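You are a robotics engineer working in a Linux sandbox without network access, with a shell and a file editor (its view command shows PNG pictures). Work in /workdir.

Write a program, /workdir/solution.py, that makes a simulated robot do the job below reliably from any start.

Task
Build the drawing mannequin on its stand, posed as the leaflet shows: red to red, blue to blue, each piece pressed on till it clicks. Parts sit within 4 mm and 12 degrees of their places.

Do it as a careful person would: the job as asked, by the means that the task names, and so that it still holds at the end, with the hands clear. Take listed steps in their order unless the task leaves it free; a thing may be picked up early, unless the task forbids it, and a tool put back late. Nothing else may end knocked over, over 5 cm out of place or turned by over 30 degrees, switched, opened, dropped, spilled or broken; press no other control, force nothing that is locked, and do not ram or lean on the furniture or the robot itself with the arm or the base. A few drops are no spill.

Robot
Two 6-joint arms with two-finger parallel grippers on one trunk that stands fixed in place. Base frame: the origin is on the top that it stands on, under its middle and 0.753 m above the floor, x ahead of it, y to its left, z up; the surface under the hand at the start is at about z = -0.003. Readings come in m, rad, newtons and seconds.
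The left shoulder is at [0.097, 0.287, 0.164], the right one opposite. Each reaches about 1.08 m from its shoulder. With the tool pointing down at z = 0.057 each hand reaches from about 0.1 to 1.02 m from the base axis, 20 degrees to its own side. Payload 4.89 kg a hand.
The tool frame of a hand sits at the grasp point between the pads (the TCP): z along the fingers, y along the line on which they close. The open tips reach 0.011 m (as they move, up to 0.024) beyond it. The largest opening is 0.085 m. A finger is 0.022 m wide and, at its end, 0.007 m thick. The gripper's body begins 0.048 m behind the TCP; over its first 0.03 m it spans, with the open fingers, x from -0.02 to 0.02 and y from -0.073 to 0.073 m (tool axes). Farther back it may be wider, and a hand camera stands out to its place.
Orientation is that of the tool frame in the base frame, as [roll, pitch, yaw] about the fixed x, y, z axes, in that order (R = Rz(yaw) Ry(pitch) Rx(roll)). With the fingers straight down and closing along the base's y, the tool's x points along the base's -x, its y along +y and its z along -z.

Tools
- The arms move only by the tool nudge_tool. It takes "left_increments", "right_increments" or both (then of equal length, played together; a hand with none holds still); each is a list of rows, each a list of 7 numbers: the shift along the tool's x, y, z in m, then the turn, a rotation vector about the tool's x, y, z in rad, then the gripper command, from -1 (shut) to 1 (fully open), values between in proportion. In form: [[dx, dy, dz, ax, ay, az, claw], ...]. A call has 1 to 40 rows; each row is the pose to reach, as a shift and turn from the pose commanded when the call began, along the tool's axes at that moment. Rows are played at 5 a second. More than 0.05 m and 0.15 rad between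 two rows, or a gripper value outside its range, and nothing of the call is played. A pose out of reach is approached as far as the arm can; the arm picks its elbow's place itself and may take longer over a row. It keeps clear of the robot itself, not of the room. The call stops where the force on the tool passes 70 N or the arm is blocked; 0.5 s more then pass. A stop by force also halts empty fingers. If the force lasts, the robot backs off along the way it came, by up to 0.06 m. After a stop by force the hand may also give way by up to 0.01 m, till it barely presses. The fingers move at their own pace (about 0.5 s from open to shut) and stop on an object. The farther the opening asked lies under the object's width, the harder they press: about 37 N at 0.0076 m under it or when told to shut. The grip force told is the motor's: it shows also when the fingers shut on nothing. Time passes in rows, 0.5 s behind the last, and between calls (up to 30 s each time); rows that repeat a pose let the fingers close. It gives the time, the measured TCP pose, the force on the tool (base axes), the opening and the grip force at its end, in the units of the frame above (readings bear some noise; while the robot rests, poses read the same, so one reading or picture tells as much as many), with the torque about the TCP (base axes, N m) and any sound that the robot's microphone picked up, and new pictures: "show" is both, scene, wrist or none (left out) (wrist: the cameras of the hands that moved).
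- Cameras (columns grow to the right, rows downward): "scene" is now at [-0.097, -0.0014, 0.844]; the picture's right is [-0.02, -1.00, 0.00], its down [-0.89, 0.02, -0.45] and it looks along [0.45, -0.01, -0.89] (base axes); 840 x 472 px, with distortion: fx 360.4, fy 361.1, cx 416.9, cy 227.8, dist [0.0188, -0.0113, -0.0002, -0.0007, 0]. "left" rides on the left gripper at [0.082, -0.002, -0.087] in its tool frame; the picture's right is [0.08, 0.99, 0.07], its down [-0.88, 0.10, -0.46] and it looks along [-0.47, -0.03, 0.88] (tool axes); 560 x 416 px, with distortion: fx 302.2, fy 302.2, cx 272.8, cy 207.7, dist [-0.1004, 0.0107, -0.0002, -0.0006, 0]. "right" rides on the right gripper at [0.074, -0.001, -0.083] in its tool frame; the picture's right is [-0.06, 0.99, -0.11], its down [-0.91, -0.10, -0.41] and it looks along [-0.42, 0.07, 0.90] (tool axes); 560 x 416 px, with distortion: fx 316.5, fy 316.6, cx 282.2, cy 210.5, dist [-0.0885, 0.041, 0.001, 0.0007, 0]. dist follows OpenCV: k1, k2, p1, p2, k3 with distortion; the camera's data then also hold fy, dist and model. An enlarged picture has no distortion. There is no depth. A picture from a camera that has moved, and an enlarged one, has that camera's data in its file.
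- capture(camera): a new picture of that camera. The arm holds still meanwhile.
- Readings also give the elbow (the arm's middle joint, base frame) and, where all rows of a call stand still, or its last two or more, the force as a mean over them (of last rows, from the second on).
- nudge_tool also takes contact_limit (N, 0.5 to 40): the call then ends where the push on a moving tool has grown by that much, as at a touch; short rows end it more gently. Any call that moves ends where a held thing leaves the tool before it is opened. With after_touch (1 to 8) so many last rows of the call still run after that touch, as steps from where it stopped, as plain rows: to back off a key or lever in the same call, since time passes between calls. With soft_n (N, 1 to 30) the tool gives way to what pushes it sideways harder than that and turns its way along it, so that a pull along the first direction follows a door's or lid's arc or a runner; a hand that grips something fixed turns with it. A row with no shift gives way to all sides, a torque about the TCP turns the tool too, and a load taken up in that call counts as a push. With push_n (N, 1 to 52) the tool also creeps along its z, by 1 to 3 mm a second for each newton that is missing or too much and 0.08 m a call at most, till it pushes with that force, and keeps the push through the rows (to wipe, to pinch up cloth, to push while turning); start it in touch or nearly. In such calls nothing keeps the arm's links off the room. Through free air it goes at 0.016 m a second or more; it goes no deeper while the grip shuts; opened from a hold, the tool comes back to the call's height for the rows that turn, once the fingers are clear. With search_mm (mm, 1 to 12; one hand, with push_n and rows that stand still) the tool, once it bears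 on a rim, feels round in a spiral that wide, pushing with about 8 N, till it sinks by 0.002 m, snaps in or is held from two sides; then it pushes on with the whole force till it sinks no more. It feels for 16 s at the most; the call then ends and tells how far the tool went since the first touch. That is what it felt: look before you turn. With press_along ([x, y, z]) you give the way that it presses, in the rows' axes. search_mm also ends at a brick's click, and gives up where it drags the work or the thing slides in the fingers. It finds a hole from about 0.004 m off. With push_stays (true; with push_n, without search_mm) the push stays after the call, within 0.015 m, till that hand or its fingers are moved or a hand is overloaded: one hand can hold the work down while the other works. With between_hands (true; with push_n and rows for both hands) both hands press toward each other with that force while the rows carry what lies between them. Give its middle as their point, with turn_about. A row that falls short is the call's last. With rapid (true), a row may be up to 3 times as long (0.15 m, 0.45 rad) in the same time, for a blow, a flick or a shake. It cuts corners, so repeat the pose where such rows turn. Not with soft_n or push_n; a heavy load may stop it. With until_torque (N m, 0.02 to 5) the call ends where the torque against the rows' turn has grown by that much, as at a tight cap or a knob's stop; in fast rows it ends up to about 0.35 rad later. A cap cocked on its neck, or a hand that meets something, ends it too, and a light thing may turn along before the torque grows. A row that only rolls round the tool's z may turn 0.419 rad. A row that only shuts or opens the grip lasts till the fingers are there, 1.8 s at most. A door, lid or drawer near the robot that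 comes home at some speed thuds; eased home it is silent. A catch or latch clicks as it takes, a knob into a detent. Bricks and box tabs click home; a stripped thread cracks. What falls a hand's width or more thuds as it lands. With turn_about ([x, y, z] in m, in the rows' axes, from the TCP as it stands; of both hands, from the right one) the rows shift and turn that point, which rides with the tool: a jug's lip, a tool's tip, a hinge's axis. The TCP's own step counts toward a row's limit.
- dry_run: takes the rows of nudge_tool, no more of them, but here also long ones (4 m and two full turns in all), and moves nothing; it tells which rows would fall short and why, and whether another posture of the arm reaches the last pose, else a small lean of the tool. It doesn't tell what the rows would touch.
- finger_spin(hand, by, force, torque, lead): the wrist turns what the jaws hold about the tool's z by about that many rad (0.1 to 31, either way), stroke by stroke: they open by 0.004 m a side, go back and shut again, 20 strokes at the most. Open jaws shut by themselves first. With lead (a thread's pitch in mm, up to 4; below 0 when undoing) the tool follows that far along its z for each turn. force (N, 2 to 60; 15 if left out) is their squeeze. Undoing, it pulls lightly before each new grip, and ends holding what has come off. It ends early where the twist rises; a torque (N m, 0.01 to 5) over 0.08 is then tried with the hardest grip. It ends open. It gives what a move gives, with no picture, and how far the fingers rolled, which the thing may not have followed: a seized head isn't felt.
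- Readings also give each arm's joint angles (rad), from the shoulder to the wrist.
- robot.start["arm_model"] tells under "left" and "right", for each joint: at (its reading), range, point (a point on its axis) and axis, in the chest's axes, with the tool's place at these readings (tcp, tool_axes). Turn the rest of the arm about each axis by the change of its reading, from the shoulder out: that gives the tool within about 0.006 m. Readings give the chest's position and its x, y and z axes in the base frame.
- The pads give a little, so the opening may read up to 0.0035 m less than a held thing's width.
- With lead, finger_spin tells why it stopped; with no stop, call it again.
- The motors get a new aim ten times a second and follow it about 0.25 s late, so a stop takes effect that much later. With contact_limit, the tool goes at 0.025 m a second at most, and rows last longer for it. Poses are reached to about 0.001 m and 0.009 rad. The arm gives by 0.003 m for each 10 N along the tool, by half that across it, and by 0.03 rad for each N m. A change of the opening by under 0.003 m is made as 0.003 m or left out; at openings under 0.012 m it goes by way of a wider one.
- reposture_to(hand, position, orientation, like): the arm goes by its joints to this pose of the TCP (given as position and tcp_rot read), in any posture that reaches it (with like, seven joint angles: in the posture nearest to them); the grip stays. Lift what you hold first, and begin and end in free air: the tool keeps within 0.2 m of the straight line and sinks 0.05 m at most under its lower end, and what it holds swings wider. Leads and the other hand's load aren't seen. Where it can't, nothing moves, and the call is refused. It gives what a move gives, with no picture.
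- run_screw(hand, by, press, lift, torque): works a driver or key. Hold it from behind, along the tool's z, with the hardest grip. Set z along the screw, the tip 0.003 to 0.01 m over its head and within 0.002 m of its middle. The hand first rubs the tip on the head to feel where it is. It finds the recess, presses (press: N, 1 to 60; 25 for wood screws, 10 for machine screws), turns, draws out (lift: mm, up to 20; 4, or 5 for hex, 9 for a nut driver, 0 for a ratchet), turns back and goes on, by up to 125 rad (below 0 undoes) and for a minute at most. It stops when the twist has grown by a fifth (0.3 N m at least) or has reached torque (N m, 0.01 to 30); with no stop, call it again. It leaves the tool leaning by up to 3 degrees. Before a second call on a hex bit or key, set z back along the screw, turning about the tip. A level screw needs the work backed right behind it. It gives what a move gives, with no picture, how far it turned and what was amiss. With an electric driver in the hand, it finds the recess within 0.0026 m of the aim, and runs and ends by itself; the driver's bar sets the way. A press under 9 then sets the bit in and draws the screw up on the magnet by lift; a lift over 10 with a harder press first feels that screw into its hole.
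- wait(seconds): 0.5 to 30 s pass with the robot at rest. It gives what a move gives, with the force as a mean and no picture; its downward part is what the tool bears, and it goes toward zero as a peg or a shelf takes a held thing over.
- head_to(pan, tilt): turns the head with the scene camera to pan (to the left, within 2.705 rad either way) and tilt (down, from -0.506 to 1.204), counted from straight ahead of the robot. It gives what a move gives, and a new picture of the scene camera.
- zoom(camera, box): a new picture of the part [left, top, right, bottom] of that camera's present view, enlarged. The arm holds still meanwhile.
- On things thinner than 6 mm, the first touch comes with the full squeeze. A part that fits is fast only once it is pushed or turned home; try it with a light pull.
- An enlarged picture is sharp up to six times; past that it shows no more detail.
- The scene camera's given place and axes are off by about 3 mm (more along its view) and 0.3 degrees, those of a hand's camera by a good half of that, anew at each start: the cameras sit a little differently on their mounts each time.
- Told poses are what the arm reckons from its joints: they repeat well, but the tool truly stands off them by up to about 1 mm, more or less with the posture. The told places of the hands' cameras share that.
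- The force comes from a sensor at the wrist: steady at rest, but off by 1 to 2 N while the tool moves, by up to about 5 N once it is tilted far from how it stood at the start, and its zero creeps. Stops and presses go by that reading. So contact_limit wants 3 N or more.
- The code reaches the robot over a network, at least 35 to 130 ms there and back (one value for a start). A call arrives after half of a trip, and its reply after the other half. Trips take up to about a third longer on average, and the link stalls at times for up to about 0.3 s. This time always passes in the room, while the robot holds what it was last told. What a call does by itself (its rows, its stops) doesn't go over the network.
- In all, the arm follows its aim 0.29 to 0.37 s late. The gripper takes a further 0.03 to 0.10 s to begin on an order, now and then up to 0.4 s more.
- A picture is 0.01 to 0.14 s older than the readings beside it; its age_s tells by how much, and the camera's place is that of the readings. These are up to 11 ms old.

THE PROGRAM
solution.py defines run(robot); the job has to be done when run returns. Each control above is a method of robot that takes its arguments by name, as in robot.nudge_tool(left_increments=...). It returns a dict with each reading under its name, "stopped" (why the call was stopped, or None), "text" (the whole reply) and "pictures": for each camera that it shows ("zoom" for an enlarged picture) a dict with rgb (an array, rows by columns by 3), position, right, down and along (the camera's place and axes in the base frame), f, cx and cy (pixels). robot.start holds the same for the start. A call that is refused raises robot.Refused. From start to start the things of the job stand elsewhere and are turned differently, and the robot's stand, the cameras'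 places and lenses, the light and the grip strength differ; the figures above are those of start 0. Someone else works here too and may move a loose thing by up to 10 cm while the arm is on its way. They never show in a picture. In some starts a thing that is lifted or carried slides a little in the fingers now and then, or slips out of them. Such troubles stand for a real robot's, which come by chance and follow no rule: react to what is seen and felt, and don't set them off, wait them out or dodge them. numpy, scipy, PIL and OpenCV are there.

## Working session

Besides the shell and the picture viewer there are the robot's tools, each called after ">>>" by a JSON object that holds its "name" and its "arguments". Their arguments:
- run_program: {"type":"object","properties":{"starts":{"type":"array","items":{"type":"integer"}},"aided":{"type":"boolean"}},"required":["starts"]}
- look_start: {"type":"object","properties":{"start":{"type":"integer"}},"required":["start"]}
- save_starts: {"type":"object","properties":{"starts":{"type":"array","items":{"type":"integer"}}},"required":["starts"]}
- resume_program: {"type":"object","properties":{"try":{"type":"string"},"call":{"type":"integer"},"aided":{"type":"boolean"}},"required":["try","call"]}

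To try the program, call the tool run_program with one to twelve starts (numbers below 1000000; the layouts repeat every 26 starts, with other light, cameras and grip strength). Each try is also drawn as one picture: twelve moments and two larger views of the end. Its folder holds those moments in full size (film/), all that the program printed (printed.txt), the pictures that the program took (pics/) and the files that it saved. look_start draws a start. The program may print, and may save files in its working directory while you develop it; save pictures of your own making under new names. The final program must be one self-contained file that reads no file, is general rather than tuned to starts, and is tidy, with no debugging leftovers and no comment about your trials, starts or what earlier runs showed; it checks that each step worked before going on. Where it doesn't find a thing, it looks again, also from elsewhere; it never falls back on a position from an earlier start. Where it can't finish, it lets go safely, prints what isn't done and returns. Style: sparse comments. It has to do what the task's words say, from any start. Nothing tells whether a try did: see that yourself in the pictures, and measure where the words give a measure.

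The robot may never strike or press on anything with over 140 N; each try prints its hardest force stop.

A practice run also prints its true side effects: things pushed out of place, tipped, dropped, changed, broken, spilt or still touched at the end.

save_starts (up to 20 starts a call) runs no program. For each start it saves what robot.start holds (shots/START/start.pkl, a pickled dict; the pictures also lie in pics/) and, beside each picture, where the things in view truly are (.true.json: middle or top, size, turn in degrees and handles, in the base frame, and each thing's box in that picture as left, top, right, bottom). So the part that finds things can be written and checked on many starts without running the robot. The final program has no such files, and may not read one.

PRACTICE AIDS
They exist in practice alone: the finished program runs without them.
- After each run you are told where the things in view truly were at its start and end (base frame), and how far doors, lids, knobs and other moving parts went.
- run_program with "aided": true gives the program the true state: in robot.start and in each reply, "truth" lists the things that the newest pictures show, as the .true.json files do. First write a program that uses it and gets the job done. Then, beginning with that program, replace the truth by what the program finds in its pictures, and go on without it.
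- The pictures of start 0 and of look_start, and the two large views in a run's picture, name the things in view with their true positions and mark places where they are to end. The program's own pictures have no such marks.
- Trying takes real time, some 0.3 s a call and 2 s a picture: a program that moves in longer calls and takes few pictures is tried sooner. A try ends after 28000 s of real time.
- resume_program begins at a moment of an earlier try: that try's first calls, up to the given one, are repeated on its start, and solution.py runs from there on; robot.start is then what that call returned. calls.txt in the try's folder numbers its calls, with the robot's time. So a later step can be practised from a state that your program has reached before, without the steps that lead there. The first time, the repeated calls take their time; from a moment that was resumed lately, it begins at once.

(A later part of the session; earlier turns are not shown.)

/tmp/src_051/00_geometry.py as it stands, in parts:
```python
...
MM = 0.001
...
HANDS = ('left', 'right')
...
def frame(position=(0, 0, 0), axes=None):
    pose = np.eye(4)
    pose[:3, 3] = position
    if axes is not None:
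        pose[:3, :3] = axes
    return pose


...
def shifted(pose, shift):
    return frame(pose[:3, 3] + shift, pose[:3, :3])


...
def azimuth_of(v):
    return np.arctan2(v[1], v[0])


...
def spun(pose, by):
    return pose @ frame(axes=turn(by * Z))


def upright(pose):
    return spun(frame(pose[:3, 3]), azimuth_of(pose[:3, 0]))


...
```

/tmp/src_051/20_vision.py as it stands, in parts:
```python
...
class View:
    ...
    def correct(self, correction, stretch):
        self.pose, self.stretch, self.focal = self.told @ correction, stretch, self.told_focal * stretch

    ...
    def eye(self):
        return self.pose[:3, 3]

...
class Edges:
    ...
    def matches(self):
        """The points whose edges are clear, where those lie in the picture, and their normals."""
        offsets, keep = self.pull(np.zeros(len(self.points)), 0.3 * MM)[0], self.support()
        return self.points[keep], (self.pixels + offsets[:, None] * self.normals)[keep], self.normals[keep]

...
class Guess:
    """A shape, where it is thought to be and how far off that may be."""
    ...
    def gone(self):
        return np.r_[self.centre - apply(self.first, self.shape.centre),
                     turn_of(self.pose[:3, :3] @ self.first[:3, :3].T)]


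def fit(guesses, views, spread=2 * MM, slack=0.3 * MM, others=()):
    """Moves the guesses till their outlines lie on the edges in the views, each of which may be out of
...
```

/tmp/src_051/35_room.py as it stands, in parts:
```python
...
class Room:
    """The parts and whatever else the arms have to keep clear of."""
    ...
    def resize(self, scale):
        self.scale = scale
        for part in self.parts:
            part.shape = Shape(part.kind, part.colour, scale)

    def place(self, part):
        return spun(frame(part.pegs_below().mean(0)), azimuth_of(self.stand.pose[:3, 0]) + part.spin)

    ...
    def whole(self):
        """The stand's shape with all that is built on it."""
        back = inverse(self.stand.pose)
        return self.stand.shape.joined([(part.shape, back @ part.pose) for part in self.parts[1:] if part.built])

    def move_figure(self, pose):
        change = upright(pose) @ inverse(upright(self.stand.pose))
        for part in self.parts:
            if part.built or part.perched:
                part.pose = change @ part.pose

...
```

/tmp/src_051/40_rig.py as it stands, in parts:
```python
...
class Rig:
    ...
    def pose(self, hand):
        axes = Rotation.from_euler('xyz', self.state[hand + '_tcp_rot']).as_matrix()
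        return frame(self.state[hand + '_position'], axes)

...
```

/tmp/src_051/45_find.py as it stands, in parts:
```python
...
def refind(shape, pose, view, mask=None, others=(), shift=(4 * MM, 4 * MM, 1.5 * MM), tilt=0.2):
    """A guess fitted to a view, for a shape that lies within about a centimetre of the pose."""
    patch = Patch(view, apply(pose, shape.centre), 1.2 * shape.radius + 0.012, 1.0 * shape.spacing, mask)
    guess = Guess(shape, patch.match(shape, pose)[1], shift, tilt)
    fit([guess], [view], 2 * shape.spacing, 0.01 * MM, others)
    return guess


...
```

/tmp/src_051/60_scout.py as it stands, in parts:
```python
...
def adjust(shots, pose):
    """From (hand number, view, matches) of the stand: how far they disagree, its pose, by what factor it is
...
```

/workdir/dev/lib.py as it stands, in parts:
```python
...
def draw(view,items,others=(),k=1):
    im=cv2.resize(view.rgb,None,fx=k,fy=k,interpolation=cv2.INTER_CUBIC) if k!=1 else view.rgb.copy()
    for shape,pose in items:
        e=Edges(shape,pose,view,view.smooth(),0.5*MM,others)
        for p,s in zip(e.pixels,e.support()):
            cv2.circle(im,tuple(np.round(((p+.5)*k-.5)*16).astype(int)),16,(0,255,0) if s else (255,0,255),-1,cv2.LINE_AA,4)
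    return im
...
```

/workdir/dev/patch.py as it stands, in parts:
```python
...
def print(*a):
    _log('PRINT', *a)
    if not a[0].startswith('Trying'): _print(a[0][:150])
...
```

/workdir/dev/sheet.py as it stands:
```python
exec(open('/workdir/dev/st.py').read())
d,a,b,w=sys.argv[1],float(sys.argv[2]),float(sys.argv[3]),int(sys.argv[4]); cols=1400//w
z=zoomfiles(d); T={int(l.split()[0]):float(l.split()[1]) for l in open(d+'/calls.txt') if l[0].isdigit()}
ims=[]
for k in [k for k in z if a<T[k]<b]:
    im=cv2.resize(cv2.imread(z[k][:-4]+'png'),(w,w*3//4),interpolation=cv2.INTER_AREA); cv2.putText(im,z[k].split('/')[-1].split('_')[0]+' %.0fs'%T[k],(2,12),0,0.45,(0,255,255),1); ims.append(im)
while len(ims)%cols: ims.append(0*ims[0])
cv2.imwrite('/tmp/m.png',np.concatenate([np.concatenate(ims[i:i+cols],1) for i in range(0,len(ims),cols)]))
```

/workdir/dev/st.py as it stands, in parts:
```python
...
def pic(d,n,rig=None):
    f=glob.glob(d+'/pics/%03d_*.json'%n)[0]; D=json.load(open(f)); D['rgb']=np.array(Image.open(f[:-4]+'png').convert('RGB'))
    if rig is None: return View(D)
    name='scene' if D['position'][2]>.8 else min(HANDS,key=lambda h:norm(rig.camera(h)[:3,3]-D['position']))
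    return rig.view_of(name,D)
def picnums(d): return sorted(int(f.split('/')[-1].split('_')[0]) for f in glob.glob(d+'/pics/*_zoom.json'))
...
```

```bash
cd /workdir && python3 - <<'E'
import cv2,numpy as np,glob
d='runs/052_start2130/pics/'
fs=[d+'%s_zoom.png'%k for k in ('382','422','461','489')]
ims=[cv2.resize(cv2.imread(f),(840,620),interpolation=cv2.INTER_CUBIC) for f in fs]
ims=[(255*(i/255.)**0.65).astype(np.uint8) for i in ims]
cv2.imwrite('/tmp/a.png',np.concatenate([np.concatenate(ims[i:i+2],1) for i in (0,2)]))
E
cat dev/st.py; cat src/20_vision.py | sed -n 1,330p
```

```text
exec(open('/workdir/dev/lib.py').read())
def restore(d,call):
    """job as saved before this call, with the arms at the last 'went' poses"""
    f=max((x for x in glob.glob(d+'/state_*.pkl') if int(x.split('_')[-1][:-4])<=call),key=lambda x:int(x.split('_')[-1][:-4])); D=pickle.load(open(f,'rb'))
    class R: start=dict(pickle.load(open('/workdir/shots/0/start.pkl','rb')))
    job=Job(R); rig,room=job.rig,job.room
    rig.__dict__.update(D['rig']); room.__dict__.update(D['room']); room.resize(room.scale); room.leaflet=Lump(D['leaflet'])
    for p,x in zip(room.parts,D['parts']): p.__dict__.update(x)
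    for l in open(d+'/log.txt'):
        w=l.split()
        if len(w)>3 and w[0].isdigit() and int(w[0])<=call:
            if w[2]=='went': put(rig,w[3],parse(l))
            if w[3]=='at': rig.state[('left' if w[2]=='L' else 'right')+'_opening']=float(l.split('open ')[1].split()[0])/1000
    return job
def parse(l):
    p,z,x=[np.array(s.split(),float) for s in re.findall(r'\[(.*?)\]',l)][-3:]; z=unit(z); y=unit(np.cross(z,x)); return frame(p/1000,np.c_[np.cross(y,z),y,z])
def put(rig,h,P):
    rig.state[h+'_position']=P[:3,3]; rig.state[h+'_tcp_rot']=Rotation.from_matrix(P[:3,:3]).as_euler('xyz'); rig.state[h+'_joint angles']=np.insert(joint_angles(h,P)[0][0],2,0)
def gaps(rig,h):
    c,r=rig.balls(h); c=c[0]; o,orr=rig.balls(OTHER[h]); room=rig.room
    for n,(O,R) in dict(fixed=(FIXED_BALLS[:,:3],FIXED_BALLS[:,3]),other=(o[0],orr)).items():
        g=norm(c[10:,None]-O)-r[10:,None]-R; i,j=np.unravel_index(g.argmin(),g.shape); print(' ',h,n,'%.3f'%g.min(),'ball',i+10,c[i+10],'vs',j,O[j])
    for n,g in dict(leaflet=room.leaflet.distance(c)-r,walls=(c@room.walls[:,:3].T+room.walls[:,3]).min(-1)-r).items(): print(' ',h,n,'%.3f'%g.min(),g.argmin(),c[g.argmin()])
from PIL import Image
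def pic(d,n,rig=None):
    f=glob.glob(d+'/pics/%03d_*.json'%n)[0]; D=json.load(open(f)); D['rgb']=np.array(Image.open(f[:-4]+'png').convert('RGB'))
    if rig is None: return View(D)
    name='scene' if D['position'][2]>.8 else min(HANDS,key=lambda h:norm(rig.camera(h)[:3,3]-D['position']))
    return rig.view_of(name,D)
def picnums(d): return sorted(int(f.split('/')[-1].split('_')[0]) for f in glob.glob(d+'/pics/*_zoom.json'))
@functools.lru_cache(None)
def zoomfiles(d):
    calls=[int(l.split()[0]) for l in open(d+'/calls.txt') if l.split()[-1:]==['zoom']]; nums=picnums(d)
    return {c:d+'/pics/%03d_zoom.json'%n for c,n in zip(calls,nums)}
# ---------------------------------------------------------------- vision

def camera_pose(picture):
    axes = np.c_[picture['right'], picture['down'], picture['along']]
    return frame(picture['position'], Rotation.from_matrix(axes).as_matrix())


class View:
    """A picture with its camera's pose and lens."""

    def __init__(self, picture, correction=np.eye(4), stretch=1.0, cast=12.0):
        self.rgb = np.asarray(picture['rgb'], np.uint8)
        self.told = camera_pose(picture)
        self.told_focal = np.array([picture['f'], picture.get('fy') or picture['f']], float)
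        self.correct(correction, stretch)
        self.centre = np.array([picture['cx'], picture['cy']], float)
        self.size = np.array(self.rgb.shape[1::-1])
        self.lens = None if picture.get('dist') is None else np.array(picture['dist'], float)
        self.cast, self.faded = cast, 0.0
        self.hands, self.arms = [], FIXED_BALLS[FIXED_BALLS[:, 2] < 0.12]

    def correct(self, correction, stretch):
        self.pose, self.stretch, self.focal = self.told @ correction, stretch, self.told_focal * stretch

    @property
    def eye(self):
        return self.pose[:3, 3]

    def imagined(self, pose, hands):
        view = copy.copy(self)
        view.pose, view.hands = pose, hands
        return view

    def cut(self, low, high, factor):
        """The camera of a part of this view, scaled."""
        view = copy.copy(self)
        view.size = np.ceil((high - low) * factor).astype(int)
        view.focal, view.centre = self.focal * factor, (self.centre - low) * factor
        return view

    def project(self, points, pose=None):
        local = apply(inverse(self.pose if pose is None else pose), points)
        flat = local[..., :2] / np.maximum(local[..., 2:], 1e-3)
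        if self.lens is not None:
            square = np.minimum((flat ** 2).sum(-1, keepdims=True), 2.5)
            flat = flat * (1 + self.lens[0] * square + self.lens[1] * square ** 2)
        return flat * self.focal + self.centre

    def rays(self, pixels):
        flat = (np.asarray(pixels, float) - self.centre) / self.focal
        if self.lens is not None:
            flat = cv2.undistortPoints(flat.reshape(-1, 1, 2), np.eye(3), self.lens).reshape(flat.shape)
        return unit(flat @ self.pose[:3, :2].T + self.pose[:3, 2])

    def on_level(self, pixels, height):
        rays = self.rays(pixels)
        return self.eye + rays * (height - self.eye[2]) / np.minimum(rays[..., 2:], -0.02)

    def shows(self, pixels, border=0):
        return ((pixels >= border) & (pixels <= self.size - 1 - border)).all(-1)

    def pixels_per_metre(self, point):
        return self.focal[0] / max(apply(inverse(self.pose), point)[2], 0.02)

    def smooth(self):
        return cv2.GaussianBlur(self.rgb.astype(np.float32), (0, 0), 0.9)

    def tint_map(self):
        return np.stack(self.tints(cv2.medianBlur(self.rgb, 3).astype(np.float32)), -1).astype(np.float32)

    def tints(self, rgb):
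        """How much each colour looks like wood, red paint and blue paint."""
        red, green, blue = np.moveaxis(rgb, -1, 0)
        is_red = ramp((red + blue - 2 * green) / (red + 15), 0.15, 0.3) * ramp(red - blue, 10, 20)
        is_blue = ramp((blue - green) / (blue + 15), 0.23, 0.33) * ramp(blue - red, 6, 14)
        return ramp(red - blue - self.cast, 6, 20) * (1 - is_red), is_red, is_blue


def sample(image, pixels):
    pixels = np.asarray(pixels, np.float32)
    return cv2.remap(image, pixels[..., 0], pixels[..., 1], cv2.INTER_LINEAR, borderMode=cv2.BORDER_REPLICATE)


def hidden(eye, points, bodies, margin=0.0):
    """Which points lie behind or in the given (lumps, pose) bodies."""
    result = np.zeros(len(points), bool)
    for lumps, pose in bodies:
        back = inverse(pose)
        local_eye, local = apply(back, eye), apply(back, points)
        for lump in lumps:
            result |= lump.crossed(local_eye, local, margin)
    return result


def outline(shape, pose, view, others=()):
    """Visible points on a shape's outline and seams: in its frame, in the picture, their normals, and
    whether they part wood or paint from the background."""
    eye = apply(inverse(pose), view.eye)
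    found = []
    for lump in shape.lumps:
        flat = view.project(apply(pose, lump.points)).astype(np.float32)
        ring = lump.points[cv2.convexHull(flat, returnPoints=False)[:, 0]]
        points, ways = along_loop(ring, shape.spacing)
        behind = eye + 2 * (points - eye)
        keep, free = np.ones(len(points), bool), np.full(len(points), lump.colour != 'metal')
        for rest in shape.lumps:
            if rest is not lump:
                over = rest.crossed(eye, behind, 0.15 * MM)
                free &= ~over
                keep &= ~(over if rest.colour == lump.colour else rest.crossed(eye, points, 0.15 * MM))
        found.append((points[keep], ways[keep], free[keep]))
    for points, ways, normals in shape.seams:
        keep = (unit(eye - points) * normals).sum(1) > 0.2
        keep &= ~hidden(eye, points + 0.8 * MM * normals, [(shape.lumps, np.eye(4))], 0.3 * MM)
        found.append((points[keep], ways[keep], np.zeros(keep.sum(), bool)))
    points, ways, free = (np.concatenate(column) for column in zip(*found))
    world = apply(pose, points)
    pixels = view.project(world)
    step = unit(view.project(apply(pose, points + 0.1 * MM * ways)) - pixels)
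    keep = view.shows(pixels, 4) & ~hidden(view.eye, world, view.hands, 1.5 * MM)
    keep[keep] = ~hidden(view.eye, world[keep], others, 0.5 * MM)
    return points[keep], pixels[keep], np.c_[step[:, 1], -step[:, 0]][keep], free[keep]


def motion(view, points, normals, about):
    """Pixels along the normals for each metre of shift and each radian of turn about a point."""
    moved = view.project(points[:, None] + 1e-5 * np.eye(3)) - view.project(points)[:, None]
    by_shift = (moved * normals[:, None]).sum(-1) / 1e-5
    return np.c_[by_shift, np.cross(points - about, by_shift)]


class Edges:
    """The edges that a picture shows across a shape's expected outline."""

    def __init__(self, shape, pose, view, image, reach, others):
        self.view = view
        self.points, self.pixels, self.normals, free = outline(shape, pose, view, others)
        self.scale = view.pixels_per_metre(apply(pose, shape.centre))
        self.offsets = self.strength = np.zeros((0, 1))
        if not len(self.points):
            return
        count = int(max(reach * self.scale, 3)) + 4
        steps = np.arange(-count, count + 1.0)
        line = self.pixels[:, None] + steps[:, None] * self.normals[:, None]
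        beside = 1.5 * self.normals[:, None, ::-1] * [1, -1]
        colours = sum(sample(image, line + k * beside) for k in (-1, 0, 1)) / 3
        change = colours[:, 2:] - colours[:, :-2]
        grey = change.mean(-1)
        slope = np.hypot(grey, 1.5 * norm(change - grey[..., None]))
        before, here, after = slope[:, 1:-3], slope[:, 2:-2], slope[:, 3:-1]
        peak = (here >= before) & (here > after)
        self.offsets = steps[3:-3] + peak * 0.5 * (after - before) / np.maximum(2 * here - before - after, 1e-6)
        contrast = (here / (3 + 0.04 * colours[:, 3:-3].mean(-1))) ** 2
        tinted = np.minimum(sum(view.tints(colours)), 1)
        fitting = (0.25 + 0.75 * tinted[:, :-6]) * (1 - 0.6 * tinted[:, 6:])
        self.seen = peak * contrast / (1 + contrast)
        self.strength = self.seen * np.where(free[:, None], fitting, 0.6)

    def pull(self, expected, spread):
        """Where each point's edge most likely is, in pixels along its normal, and how sure that is."""
        spread = max(spread * self.scale, 0.8)
        weights = self.strength * np.exp(-0.5 * ((self.offsets - expected[:, None]) / spread) ** 2)
        sharp = weights ** 2 + 1e-20
        best = weights.max(1)
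        return (sharp * self.offsets).sum(1) / sharp.sum(1), best / (best + 0.2)

    def matches(self):
        """The points whose edges are clear, where those lie in the picture, and their normals."""
        offsets, keep = self.pull(np.zeros(len(self.points)), 0.3 * MM)[0], self.support()
        return self.points[keep], (self.pixels + offsets[:, None] * self.normals)[keep], self.normals[keep]

    def support(self):
        if not len(self.points):
            return np.zeros(0, bool)
        return ((np.abs(self.offsets) < max(0.25 * MM * self.scale, 1.0)) & (self.seen > 0.4)).any(1)


class Guess:
    """A shape, where it is thought to be and how far off that may be."""

    def __init__(self, shape, pose, shift=5 * MM, tilt=0.2, spin=0.2):
        self.shape, self.first, self.pose = shape, pose, pose
        axis = np.outer(pose[:3, 2], pose[:3, 2])
        self.belief = block_diag(np.diag(1 / (np.ones(3) * shift) ** 2),
                                 (np.eye(3) - axis) / tilt ** 2 + axis / (0.003 if shape.round else spin) ** 2)
        self.edges, self.support = [], 0.0

    @property
    def centre(self):
        return apply(self.pose, self.shape.centre)

    def gone(self):
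        return np.r_[self.centre - apply(self.first, self.shape.centre),
                     turn_of(self.pose[:3, :3] @ self.first[:3, :3].T)]


def fit(guesses, views, spread=2 * MM, slack=0.3 * MM, others=()):
    """Moves the guesses till their outlines lie on the edges in the views, each of which may be out of
    place by its slack. Gives how far things appear shifted in each view."""
    images = [view.smooth() for view in views]
    belief = block_diag(*(guess.belief for guess in guesses),
                        np.diag(np.repeat(1 / np.broadcast_to(slack, len(views)) ** 2, 3)))
    shifts, count = np.zeros((len(views), 3)), 6 * len(guesses)

    def find_edges(reach):
        for guess in guesses:
            rest = [*others, *((other.shape.lumps, other.pose) for other in guesses if other is not guess)]
            guess.edges = [Edges(guess.shape, shifted(guess.pose, shift), view, image, reach,
                                 [(lumps, shifted(pose, shift)) for lumps, pose in rest])
                           for view, image, shift in zip(views, images, shifts)]

    for spread in np.geomspace(spread, 0.15 * MM, max(int(np.log(spread / (0.15 * MM)) / 0.45), 0) + 2):
        find_edges(3 * spread)
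        terms = [(edges, np.r_[6 * i:6 * i + 6, count + 3 * j:count + 3 * j + 3],
                  motion(edges.view, apply(guess.pose, edges.points), edges.normals, guess.centre)[:, np.r_[:6, :3]])
                 for i, guess in enumerate(guesses) for j, edges in enumerate(guess.edges)]
        gone = np.concatenate([*(guess.gone() for guess in guesses), *shifts])
        step = 0 * gone
        for _ in range(4):
            left, right = belief.copy(), -belief @ gone
            for edges, columns, rates in terms:
                offset, weight = edges.pull(rates @ step[columns], spread)
                weight = weight / max(1.5, spread * edges.scale) ** 2
                left[np.ix_(columns, columns)] += rates.T @ (rates * weight[:, None])
                right[columns] += rates.T @ (offset * weight)
            step = np.linalg.solve(left, right)
        for guess, change in zip(guesses, step[:count].reshape(-1, 6)):
            guess.pose = shifted(turned(guess.pose, turn(change[3:]), guess.centre), change[:3])
        shifts += step[count:].reshape(-1, 3)
    find_edges(0.5 * MM)
    for guess in guesses:
        support = np.concatenate([edges.support() for edges in guess.edges])
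        guess.support = support.sum() / max(len(support), 20)
    return shifts


def insight(shape, pose, view, about, others=()):
    """What a view would tell of a shape's shift and its turn about a point, as an information matrix."""
    points, _, normals, _ = outline(shape, pose, view, others)
    rates = motion(view, apply(pose, points), normals, about) / view.pixels_per_metre(about)
    return rates.T @ rates / (0.5 * MM) ** 2
```

View /tmp/a.png

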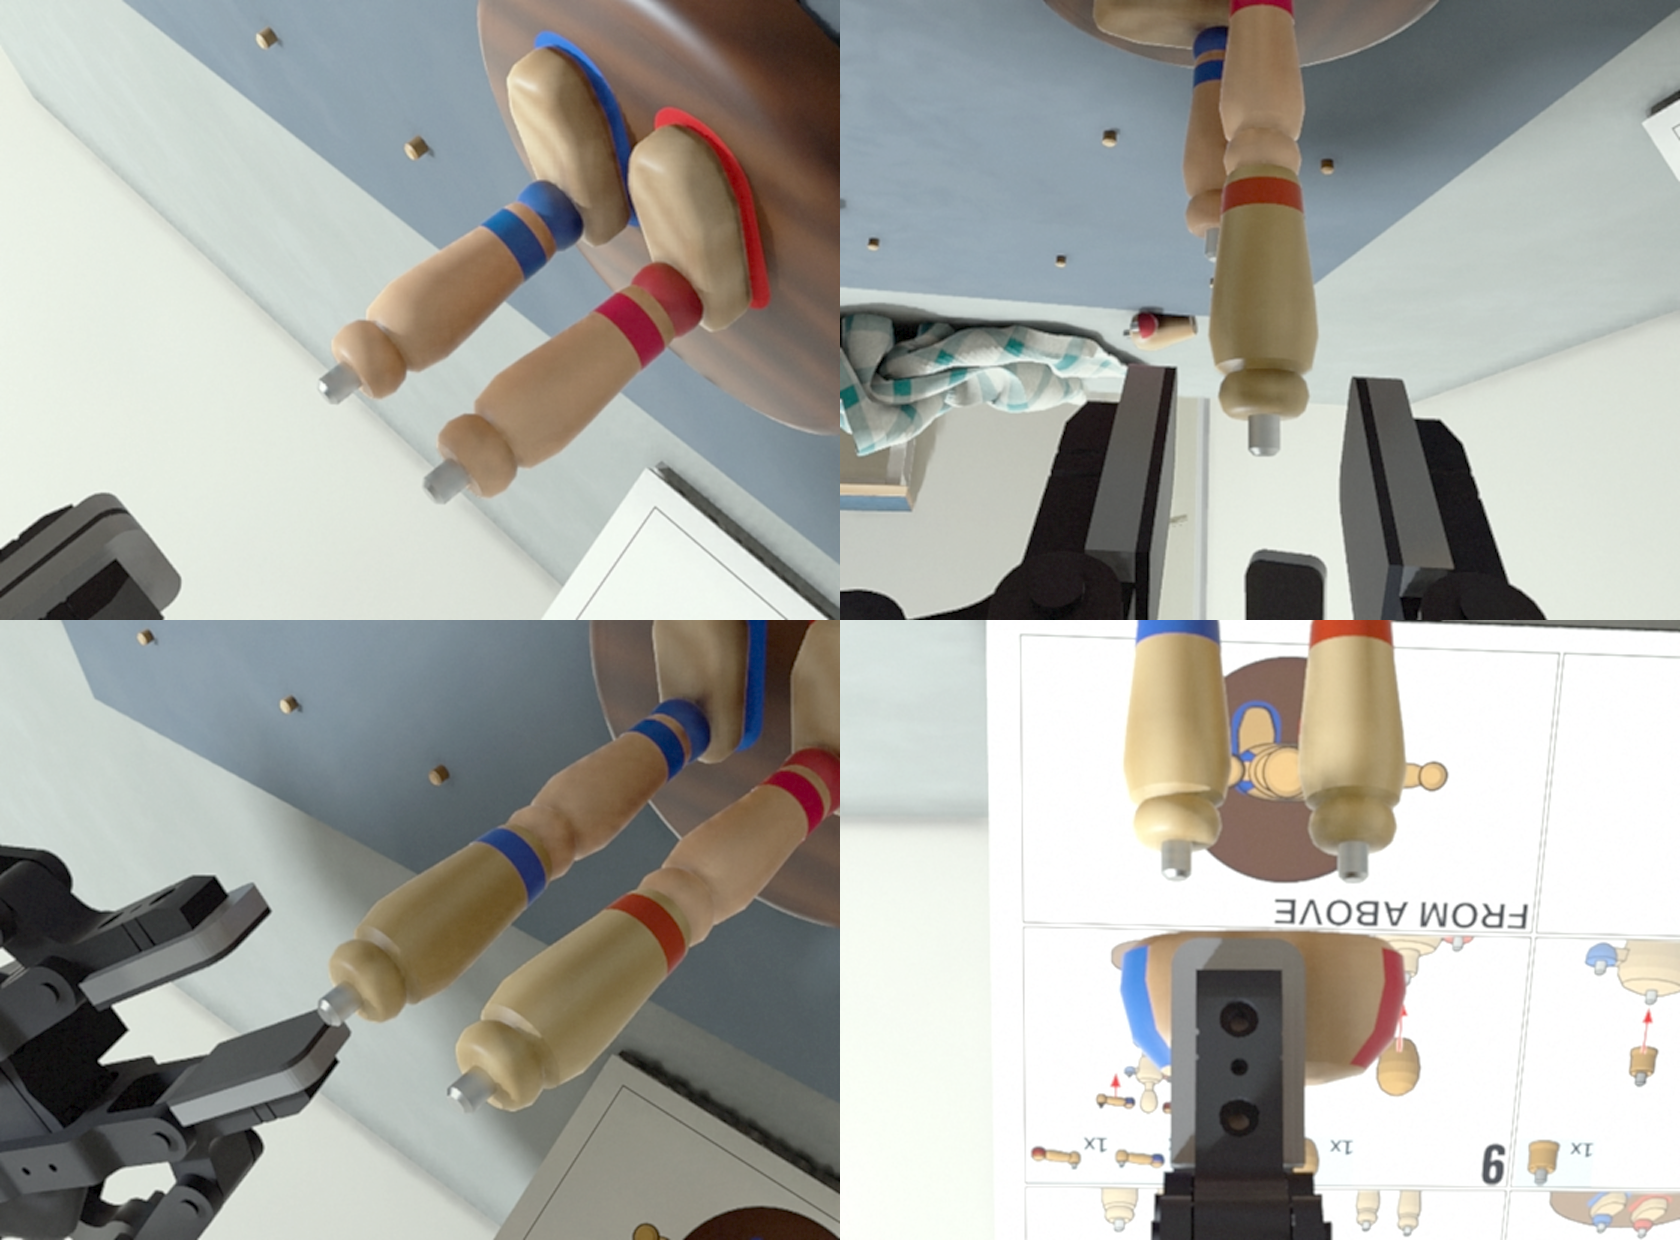

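```bash
cd /workdir && grep -m1 "scale" runs/031_start24/log.txt; sed -n 220,300p src/40_rig.py; cat dev/lib.py; ls runs/052_start2130/pics/*_zoom.json | sed 's/.*\///' | sort -n | head -20 | tr '\n' ' '; cat runs/052_start2130/pics/503_zoom.json; grep -n "def refind" -A16 src/45_find.py
```

```text
  35   68.2   scale 0.9370 [359.0 -167.2 18.6] z[0.000 0.000 1.000] x[-0.04 -1.00 0.00] {'left': ('[-2.7 -0.9 -0.2]', '[-0.00 0.14 0.06]', '1.0007', '16'), 'right': ('[0.4 -0.8 -0.2]', '[-0.01 0.14 -0.03]', '0.9983', '18')}
            way = way and self.route(hand, q[0])
        if way is None:
            raise NoWay(f'no free way for the {hand} arm')
        self.follow(hand, way)

    def first_free(self, hand, tool, way, least, other=False):
        """The first pose along a straight way from the tool's at which the arm can set out freely."""
        poses = [shifted(tool, way * distance) for distance in least + 0.01 * np.arange(12)]
        q, room = joint_angles(hand, poses)
        room = np.minimum(room, self.room.figure_gaps(poses, hand_boxes(self.opening(hand))[4:]) - 3 * MM)
        gaps = np.where(np.minimum.accumulate(room) > 0, self.clearance(hand, q, other), -1)
        return poses[np.minimum(gaps, self.MARGIN).argmax()]

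    # ---- cameras

    def camera(self, name, tool=None):
        if name == 'scene':
            return self.lenses[name].told @ self.correction[name]
        return (self.pose(name) if tool is None else tool) @ self.mount[name] @ self.correction[name]

    def faces(self, hand, point):
        lens, camera = self.lenses[hand], self.camera(hand)
        return norm(point - camera[:3, 3]) < 0.35 and lens.shows(lens.project(point, camera), 30)

    def hand_body(self, hand, tool=None):
        return hand_lumps(round(self.opening(hand), 3)), self.pose(hand) if tool is None else tool

    def view_of(self, name, picture):
        view = View(picture, self.correction[name], self.stretch[name], self.cast[name])
        view.hands = [self.hand_body(hand) for hand in HANDS]
        for hand in HANDS:
            centres, radii = self.balls(hand)
            view.arms = np.r_[view.arms, np.c_[centres[0], radii][:HAND_BALLS.start + 9 * (hand != name)]]
        return view

    def turn_head(self, pan, tilt):
        picture = self.call('head_to', pan=float(pan), tilt=float(tilt))['pictures']['scene']
        self.lenses['scene'] = View(picture)
        return self.view_of('scene', picture)

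    def capture(self, name):
        return self.view_of(name, self.call('capture', camera=name)['pictures'][name])

    def zoom(self, name, point, radius):
        """An enlarged picture of a ball round the point."""
        lens, camera = self.lenses[name], self.camera(name)
        ring = point + radius * np.r_[camera[:3, :2].T, -camera[:3, :2].T]
        pixels = lens.project(ring, camera)
        size = lens.size * np.clip((np.ptp(pixels, axis=0) / lens.size).max(), 1 / 6, 0.95)
        corner = np.clip(pixels.mean(0) - size / 2, 0, lens.size - size)
        box = [int(v) for v in (*corner, *(corner + size))]
        return self.view_of(name, self.call('zoom', camera=name, box=box)['pictures']['zoom'])

    def looking(self, hand, point, distance, azimuth, elevation, roll=0.0):
        """The tool pose that has a point in the middle of the hand's picture, seen from that direction."""
        along = -heading(azimuth, elevation)
        right = heading(azimuth - np.pi / 2)
        axes = np.c_[right, np.cross(along, right), along] @ turn(roll * Z) @ turn(-0.1 * X)
        return frame(point - distance * along, axes) @ inverse(self.mount[hand])

    def viewpoints(self, hand, point, distances, elevations, other_q=None):
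        """Tool poses, free at any opening, from which the hand's camera sees a point, with their eyes and how
        far they are to go. The other arm counts only at the joint angles given for it."""
        tools = np.array([self.looking(hand, point, *values) for values in
                          lattice(distances, circle(24), np.radians(elevations), (0, -0.9, 0.9, np.pi))])
        q, room = joint_angles(hand, tools)
        tools, q = tools[room > 0.05], q[room > 0.05]
        own, own_radii = arm_balls(hand, q, np.concatenate([hand_balls(k * FULL_OPENING / 2) for k in range(3)]))
        other, radii = self.balls(OTHER[hand], other_q)
        standing = [part for part in self.room.parts if part.built or part.perched]
        gaps = np.minimum(self.clearance(hand, q, other=False), self.room.part_gaps(own, own_radii, standing))
        for row in () if other_q is None else other:
            gaps = np.minimum(gaps, ball_gaps(own, own_radii, row, radii) - 0.01)
        eyes = (tools @ self.mount[hand])[:, :3, 3]
        keep = (gaps > self.MARGIN) & ~self.room.leaflet.crossed(point, eyes, 0)
        keep &= ~in_the_way(point, eyes, FIXED_BALLS[:, :3], FIXED_BALLS[:, 3])
        for centres, count in ((own, HAND_BALLS.start), (other[:1], 8 if other_q is None else HAND_BALLS.start)):
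            keep &= ~in_the_way(point, eyes, centres[:, :count], radii[:count])
        return tools[keep], eyes[keep], norm((q[keep] - self.joints(hand)) * self.WEIGHTS)


import sys,glob,pickle,time,json
sys.path.insert(0,'/workdir/dev')
from mont import mont
for _f in sorted(glob.glob('/workdir/src/*.py')): exec(compile(open(_f).read(),_f,'exec'))
np.set_printoptions(precision=3,suppress=True,linewidth=170)
def mkview(d):
    v=View.__new__(View); v.hands=[]; v.cast=10.; v.arms=FIXED_BALLS[:8]; v.__dict__.update(d); return v
def draw(view,items,others=(),k=1):
    im=cv2.resize(view.rgb,None,fx=k,fy=k,interpolation=cv2.INTER_CUBIC) if k!=1 else view.rgb.copy()
    for shape,pose in items:
        e=Edges(shape,pose,view,view.smooth(),0.5*MM,others)
        for p,s in zip(e.pixels,e.support()):
            cv2.circle(im,tuple(np.round(((p+.5)*k-.5)*16).astype(int)),16,(0,255,0) if s else (255,0,255),-1,cv2.LINE_AA,4)
    return im
def Fit(shape,pose,views,spread=2*MM,shift=5*MM,tilt=0.2,spin=0.2,others=(),slack=0.01*MM):
    g=Guess(shape,pose,shift,tilt,spin); fit([g],views,spread,slack,others); return g
002_zoom.json 005_zoom.json 007_zoom.json 010_zoom.json 012_zoom.json 016_zoom.json 019_zoom.json 021_zoom.json 024_zoom.json 028_zoom.json 030_zoom.json 033_zoom.json 035_zoom.json 038_zoom.json 040_zoom.json 050_zoom.json 051_zoom.json 053_zoom.json 054_zoom.json 056_zoom.json {"position": [0.4695, -0.3562, 0.1441], "right": [-0.5229, -0.3367, -0.7831], "down": [-0.6356, -0.4582, 0.6214], "along": [-0.568, 0.8226, 0.0256], "f": 822.3, "cx": 291.3, "cy": 287.9, "age_s": 0.039}289:def refind(shape, pose, view, mask=None, others=(), shift=(4 * MM, 4 * MM, 1.5 * MM), tilt=0.2):
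290-    """A guess fitted to a view, for a shape that lies within about a centimetre of the pose."""
291-    patch = Patch(view, apply(pose, shape.centre), 1.2 * shape.radius + 0.012, 1.0 * shape.spacing, mask)
292-    guess = Guess(shape, patch.match(shape, pose)[1], shift, tilt)
293-    fit([guess], [view], 2 * shape.spacing, 0.01 * MM, others)
294-    return guess
295-
296-
297-def is_missing(part, view, mask, rest):
298-    """Whether a view shows a part's supposed place, but little there that is not yet accounted for."""
299-    cover = drawn(part.shape, part.pose, view) > 0
300-    return (view.shows(view.project(part.centre)) and cover.any() and mask[cover].mean() > 0.8
301-            and (view.tint_map.sum(-1) * rest)[cover].mean() < 0.2)
302-
303-
304-def sightings(view, mask, parts, room):
305-    """Which of the parts a view shows, as (likeness, part, pose), and the mask without them."""
```

```bash
cd /workdir && cat > dev/joints.py <<'E'
"""measure each built part in saved pictures of a run: joints.py dir x y z yaw scale upto n n [; upto n n ...]"""
exec(open('/workdir/dev/st.py').read())
def calibrated(d,pose,scale):
    nums=picnums(d)[1:15]; room=Room(); room.resize(scale); stand=room.stand; stand.pose=pose
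    views={h:[pic(d,n) for n in nums[7*k:7*k+7]] for k,h in enumerate(HANDS)}; cams={h:(np.eye(4),1.) for h in HANDS}
    for slack in (0.012,0.002):
        shots=[]
        for k,h in enumerate(HANDS):
            for v in views[h]:
                v.correct(*cams[h]); g=refind(stand.shape,stand.pose,v,shift=slack,tilt=0.01)
                if g.support>.5: shots.append((k,v,g.edges[0].matches()))
        strain,p,size,c=adjust(shots,stand.pose); stand.pose=upright(p); room.resize(room.scale*size); cams=dict(zip(HANDS,c))
    print('scale',room.scale,stand.pose[:3,3]*1000,strain,len(shots)); return room,cams
def joints(d,room,cams,upto,pics):
    views=[]
    for s in pics:
        v=pic(d,int(s[1:])); v.correct(*cams['left' if s[0]=='L' else 'right']); views.append(v)
    parts=room.parts[:upto+1]
    for p in room.parts[1:]: p.pose=room.place(p); p.built=p in parts
    g=Guess(room.whole(),room.stand.pose,3*MM,0.002,0.05); fit([g],views,3*MM,0.5*MM); back=room.stand.pose; room.move_figure(g.pose)
    for p in room.parts[1:]: p.pose=room.place(p)
    gs=[Guess(p.shape,p.pose,1.5*MM,0.03,0.1) for p in parts]; sh=fit(gs,views,1.5*MM,0.5*MM)
    print(pics,'whole %.2f'%g.support,g.gone()[:3]*1000,'shifts',(sh*1000).round(1).tolist())
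    for p,g in zip(parts,gs): print('  %-12s %.2f n=%3d'%(p.name,g.support,sum(len(e.points) for e in g.edges)),(g.gone()[:3]*1000).round(1),np.degrees(g.gone()[3:]).round(1))
    room.stand.pose=back
    return [draw(v,[(g.shape,shifted(g.pose,s)) for g in gs]) for v,s in zip(views,sh)]
E
cat > /tmp/j.py <<'E'
exec(open('/workdir/dev/joints.py').read())
d='runs/052_start2130'
room,cams=calibrated(d,spun(frame(np.array([.359,-.1672,.0186])),azimuth_of(np.array([-.04,-1,0]))),.937)
ims=[]
for upto,p in [(4,'R382 L383'),(5,'L422 R423'),(6,'L461 R462'),(7,'R502 L503'),(7,'R519 L520'),(7,'L502 R503'),(7,'L519 R520'),(15,'R1080 L1082 R1084 L1086')]:
    ims+=joints(d,room,cams,upto,p.split())
E
python3 /tmp/j.py
```

```text
scale 0.9402281097397364 [ 358.561 -166.878   18.307] 2.474757455205327 14
['R382', 'L383'] whole 0.91 [ 1.106 -0.219 -2.813] shifts [[0.6, 2.3, -1.0], [-0.9, -2.0, 1.1]]
  stand        0.93 n=331 [-0.1 -0.   0.1] [0.  0.3 0.1]
  red foot     0.83 n=220 [-0.1  0.1 -0.1] [-1.7  0.9  0.5]
  blue foot    0.66 n=243 [-2.5  2.2  1.3] [-0.2 -0.2  2. ]
  red shin     0.91 n=307 [-0.   0.2 -0. ] [ 0.1  0.2 -0. ]
  blue shin    0.91 n=290 [-0.   0.2 -0. ] [-0.2  0.   0. ]
['L422', 'R423'] whole 0.94 [ 0.32   0.7   -0.816] shifts [[-0.2, -0.1, -0.5], [0.2, -0.1, 0.8]]
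  stand        0.95 n=138 [0.  0.1 0.2] [0.2 0.5 0.2]
  red foot     1.00 n= 80 [-0.1 -0.9  1.3] [0.3 1.3 1.5]
  blue foot    0.99 n=125 [-0.1 -0.3  0.5] [-0.5  0.1  1.1]
  red shin     0.98 n=167 [-0.1 -0.2  0.1] [0.7 0.3 0. ]
  blue shin    0.92 n=219 [-0.  -0.1  0.1] [ 0.3  0.  -0. ]
  red thigh    0.92 n=388 [-0.  -0.3  0. ] [-0.1  0.1  0. ]
['L461', 'R462'] whole 0.85 [ 0.095  0.628 -0.83 ] shifts [[-0.4, 0.2, -0.5], [0.4, -0.2, 0.5]]
  stand        0.71 n=216 [-0.1  0.   0. ] [0.6 0.4 0.4]
  red foot     0.92 n= 98 [ 0.  -0.   0.2] [-1.2 -0.6  0.9]
  blue foot    0.88 n=199 [ 0.1 -0.2  0.1] [-0.5  0.   1.2]
  red shin     0.97 n=178 [0.  0.  0.1] [0.3 0.1 0. ]
  blue shin    0.89 n=213 [0. 0. 0.] [ 0.   0.1 -0. ]
  red thigh    0.92 n=344 [-0.1  0.   0.1] [-0.1 -0.2  0. ]
  blue thigh   0.90 n=371 [-0.1 -0.1 -0.1] [-0.2 -0.1  0. ]
['R502', 'L503'] whole 0.86 [-0.838  2.239  1.383] shifts [[-2.2, -0.7, -0.1], [2.4, 0.6, 0.3]]
  stand        0.90 n=147 [-0.2  0.1 -0.6] [0.4 0.2 0.2]
  red foot     1.00 n= 41 [-0.4 -0.3  0.1] [-0.   0.1 -0. ]
  blue foot    0.99 n=120 [ 0.1 -0.4  0.8] [-0.8  0.2  2. ]
  red shin     1.00 n= 49 [ 0.4 -0.4  0.3] [ 0.2  0.3 -0. ]
  blue shin    0.97 n=104 [0.3 0.2 0.1] [2.1 0.8 0. ]
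  red thigh    0.95 n=112 [-0.2  1.3 -0.5] [ 0.2  0.6 -0. ]
  blue thigh   0.92 n=252 [ 0.5 -0.3 -0.1] [0.3 0.4 0. ]
  hip          0.88 n=335 [ 0.9 -0.9  1.2] [0.6 0.4 0.5]
['R519', 'L520'] whole 0.91 [0.898 3.612 1.129] shifts [[-0.8, 0.4, -0.4], [0.9, -0.6, 0.7]]
  stand        0.96 n=171 [-0.1  0.2  0.3] [-0.1  0.7  0.4]
  red foot     0.98 n=116 [-0.3  0.1  1.5] [-0.9  0.7  0.6]
  blue foot    0.97 n=116 [-0.2 -0.   1.7] [-0.1  0.9  1.5]
  red shin     0.94 n=119 [-0.  -0.1 -0.1] [-0.4  0.2 -0. ]
  blue shin    0.85 n=107 [ 0.   0.  -0.2] [ 0.3 -0.4 -0. ]
  red thigh    0.91 n=218 [ 0.3 -0.4 -0.2] [ 0.2  0.4 -0. ]
  blue thigh   0.89 n=248 [ 0.3 -0.4 -0.3] [0.3 0.2 0. ]
  hip          0.89 n=342 [ 0.6 -0.9 -0.2] [0.4 0.7 0.3]
['L502', 'R503'] whole 0.84 [0.231 0.828 0.009] shifts [[-0.3, 0.3, -0.1], [0.4, -0.4, 0.2]]
  stand        0.89 n=147 [ 0.   0.2 -0.6] [ 0.4 -0.  -0.1]
  red foot     1.00 n= 40 [-0.1 -0.2  0.1] [-0.   0.1 -0.1]
  blue foot    1.00 n=119 [ 0.2 -0.4  0.7] [-0.8  0.1  1.7]
  red shin     1.00 n= 49 [ 0.3 -0.5  0.2] [ 0.3  0.1 -0. ]
  blue shin    0.97 n=107 [0.2 0.1 0. ] [2.2 0.5 0. ]
  red thigh    0.95 n=112 [-0.5  1.2 -0.6] [ 0.3  0.4 -0. ]
  blue thigh   0.92 n=251 [ 0.2 -0.3 -0.2] [0.3 0.2 0. ]
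  hip          0.88 n=335 [ 0.6 -1.   1.1] [0.5 0.2 0.4]
['L519', 'R520'] whole 0.91 [ 0.24   0.681 -0.245] shifts [[-0.5, 0.3, -0.3], [0.5, -0.4, 0.6]]
  stand        0.96 n=171 [-0.2  0.1  0.2] [-0.3  0.7  0.1]
  red foot     0.98 n=117 [-0.3  0.   1.5] [-1.1  0.7  0.3]
  blue foot    0.96 n=116 [-0.3 -0.   1.6] [-0.2  0.9  1.2]
  red shin     0.94 n=120 [-0.  -0.  -0.2] [-0.5  0.2 -0. ]
  blue shin    0.86 n=111 [ 0.1  0.1 -0.3] [ 0.1  0.1 -0. ]
  red thigh    0.92 n=218 [ 0.2 -0.2 -0.2] [ 0.   0.2 -0. ]
  blue thigh   0.90 n=248 [ 0.1 -0.2 -0.3] [0.3 0.1 0. ]
  hip          0.91 n=341 [ 0.3 -0.5 -0.2] [0.3 0.4 0.3]
['R1080', 'L1082', 'R1084', 'L1086'] whole 0.71 [0.534 1.973 1.029] shifts [[0.3, -0.2, 1.1], [-0.6, -1.7, -1.9], [-0.2, -0.5, 0.5], [-0.8, -1.0, -0.7]]
  stand        0.90 n=871 [ 0.   0.1 -1.8] [ 0.1  0.  -1.5]
  red foot     0.94 n=398 [ 0.6  0.4 -1.6] [-0.4 -0.2 -1.2]
  blue foot    0.91 n=434 [-0.4  0.  -1.7] [-0.2 -0.   0.1]
  red shin     0.94 n=368 [ 0.7  0.  -1.8] [-0.1  0.4  0. ]
  blue shin    0.91 n=408 [-0.5 -0.2 -1.8] [ 0.8 -0.3  0. ]
  red thigh    0.87 n=441 [ 0.2 -0.6 -0.6] [ 1.8 -0.7 -0. ]
  blue thigh   0.84 n=451 [-0.1 -0.5 -1.9] [0.9 1.  0. ]
  hip          0.87 n=520 [-0.4 -1.3  0.2] [ 0.6 -0.8 -0.5]
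  waist        0.93 n=190 [-0.8 -1.7  0.1] [-0.  -0.3  0. ]
  chest        0.88 n=610 [-1.1 -2.7  0.4] [ 1.6 -0.6 -0.3]
  neck         0.99 n= 69 [-1.2 -3.8 -0. ] [-0.2 -0.1  0. ]
  head         0.95 n=361 [-1.8 -4.3 -0. ] [ 1.3 -0.1  0. ]
  red arm      0.99 n=308 [-1.1 -3.2  2. ] [2.  0.1 0.9]
  blue arm     0.88 n=284 [-1.6 -3.5 -1.3] [ 1.8 -0.2 -0.5]
  red forearm  0.97 n=476 [-1.9 -4.   2.4] [ 1.8 -0.6  0. ]
  blue forearm 0.88 n=592 [-2.2 -4.4 -2. ] [ 1.4 -0.7 -0. ]
```

```bash
cd /workdir && python3 dev/sheet.py runs/052_start2130 1130 1620 140 && cp /tmp/m.png /tmp/a.png && python3 dev/sheet.py runs/052_start2130 1620 2080 140 && cp /tmp/m.png /tmp/b.png
```

```text
(no output)
```

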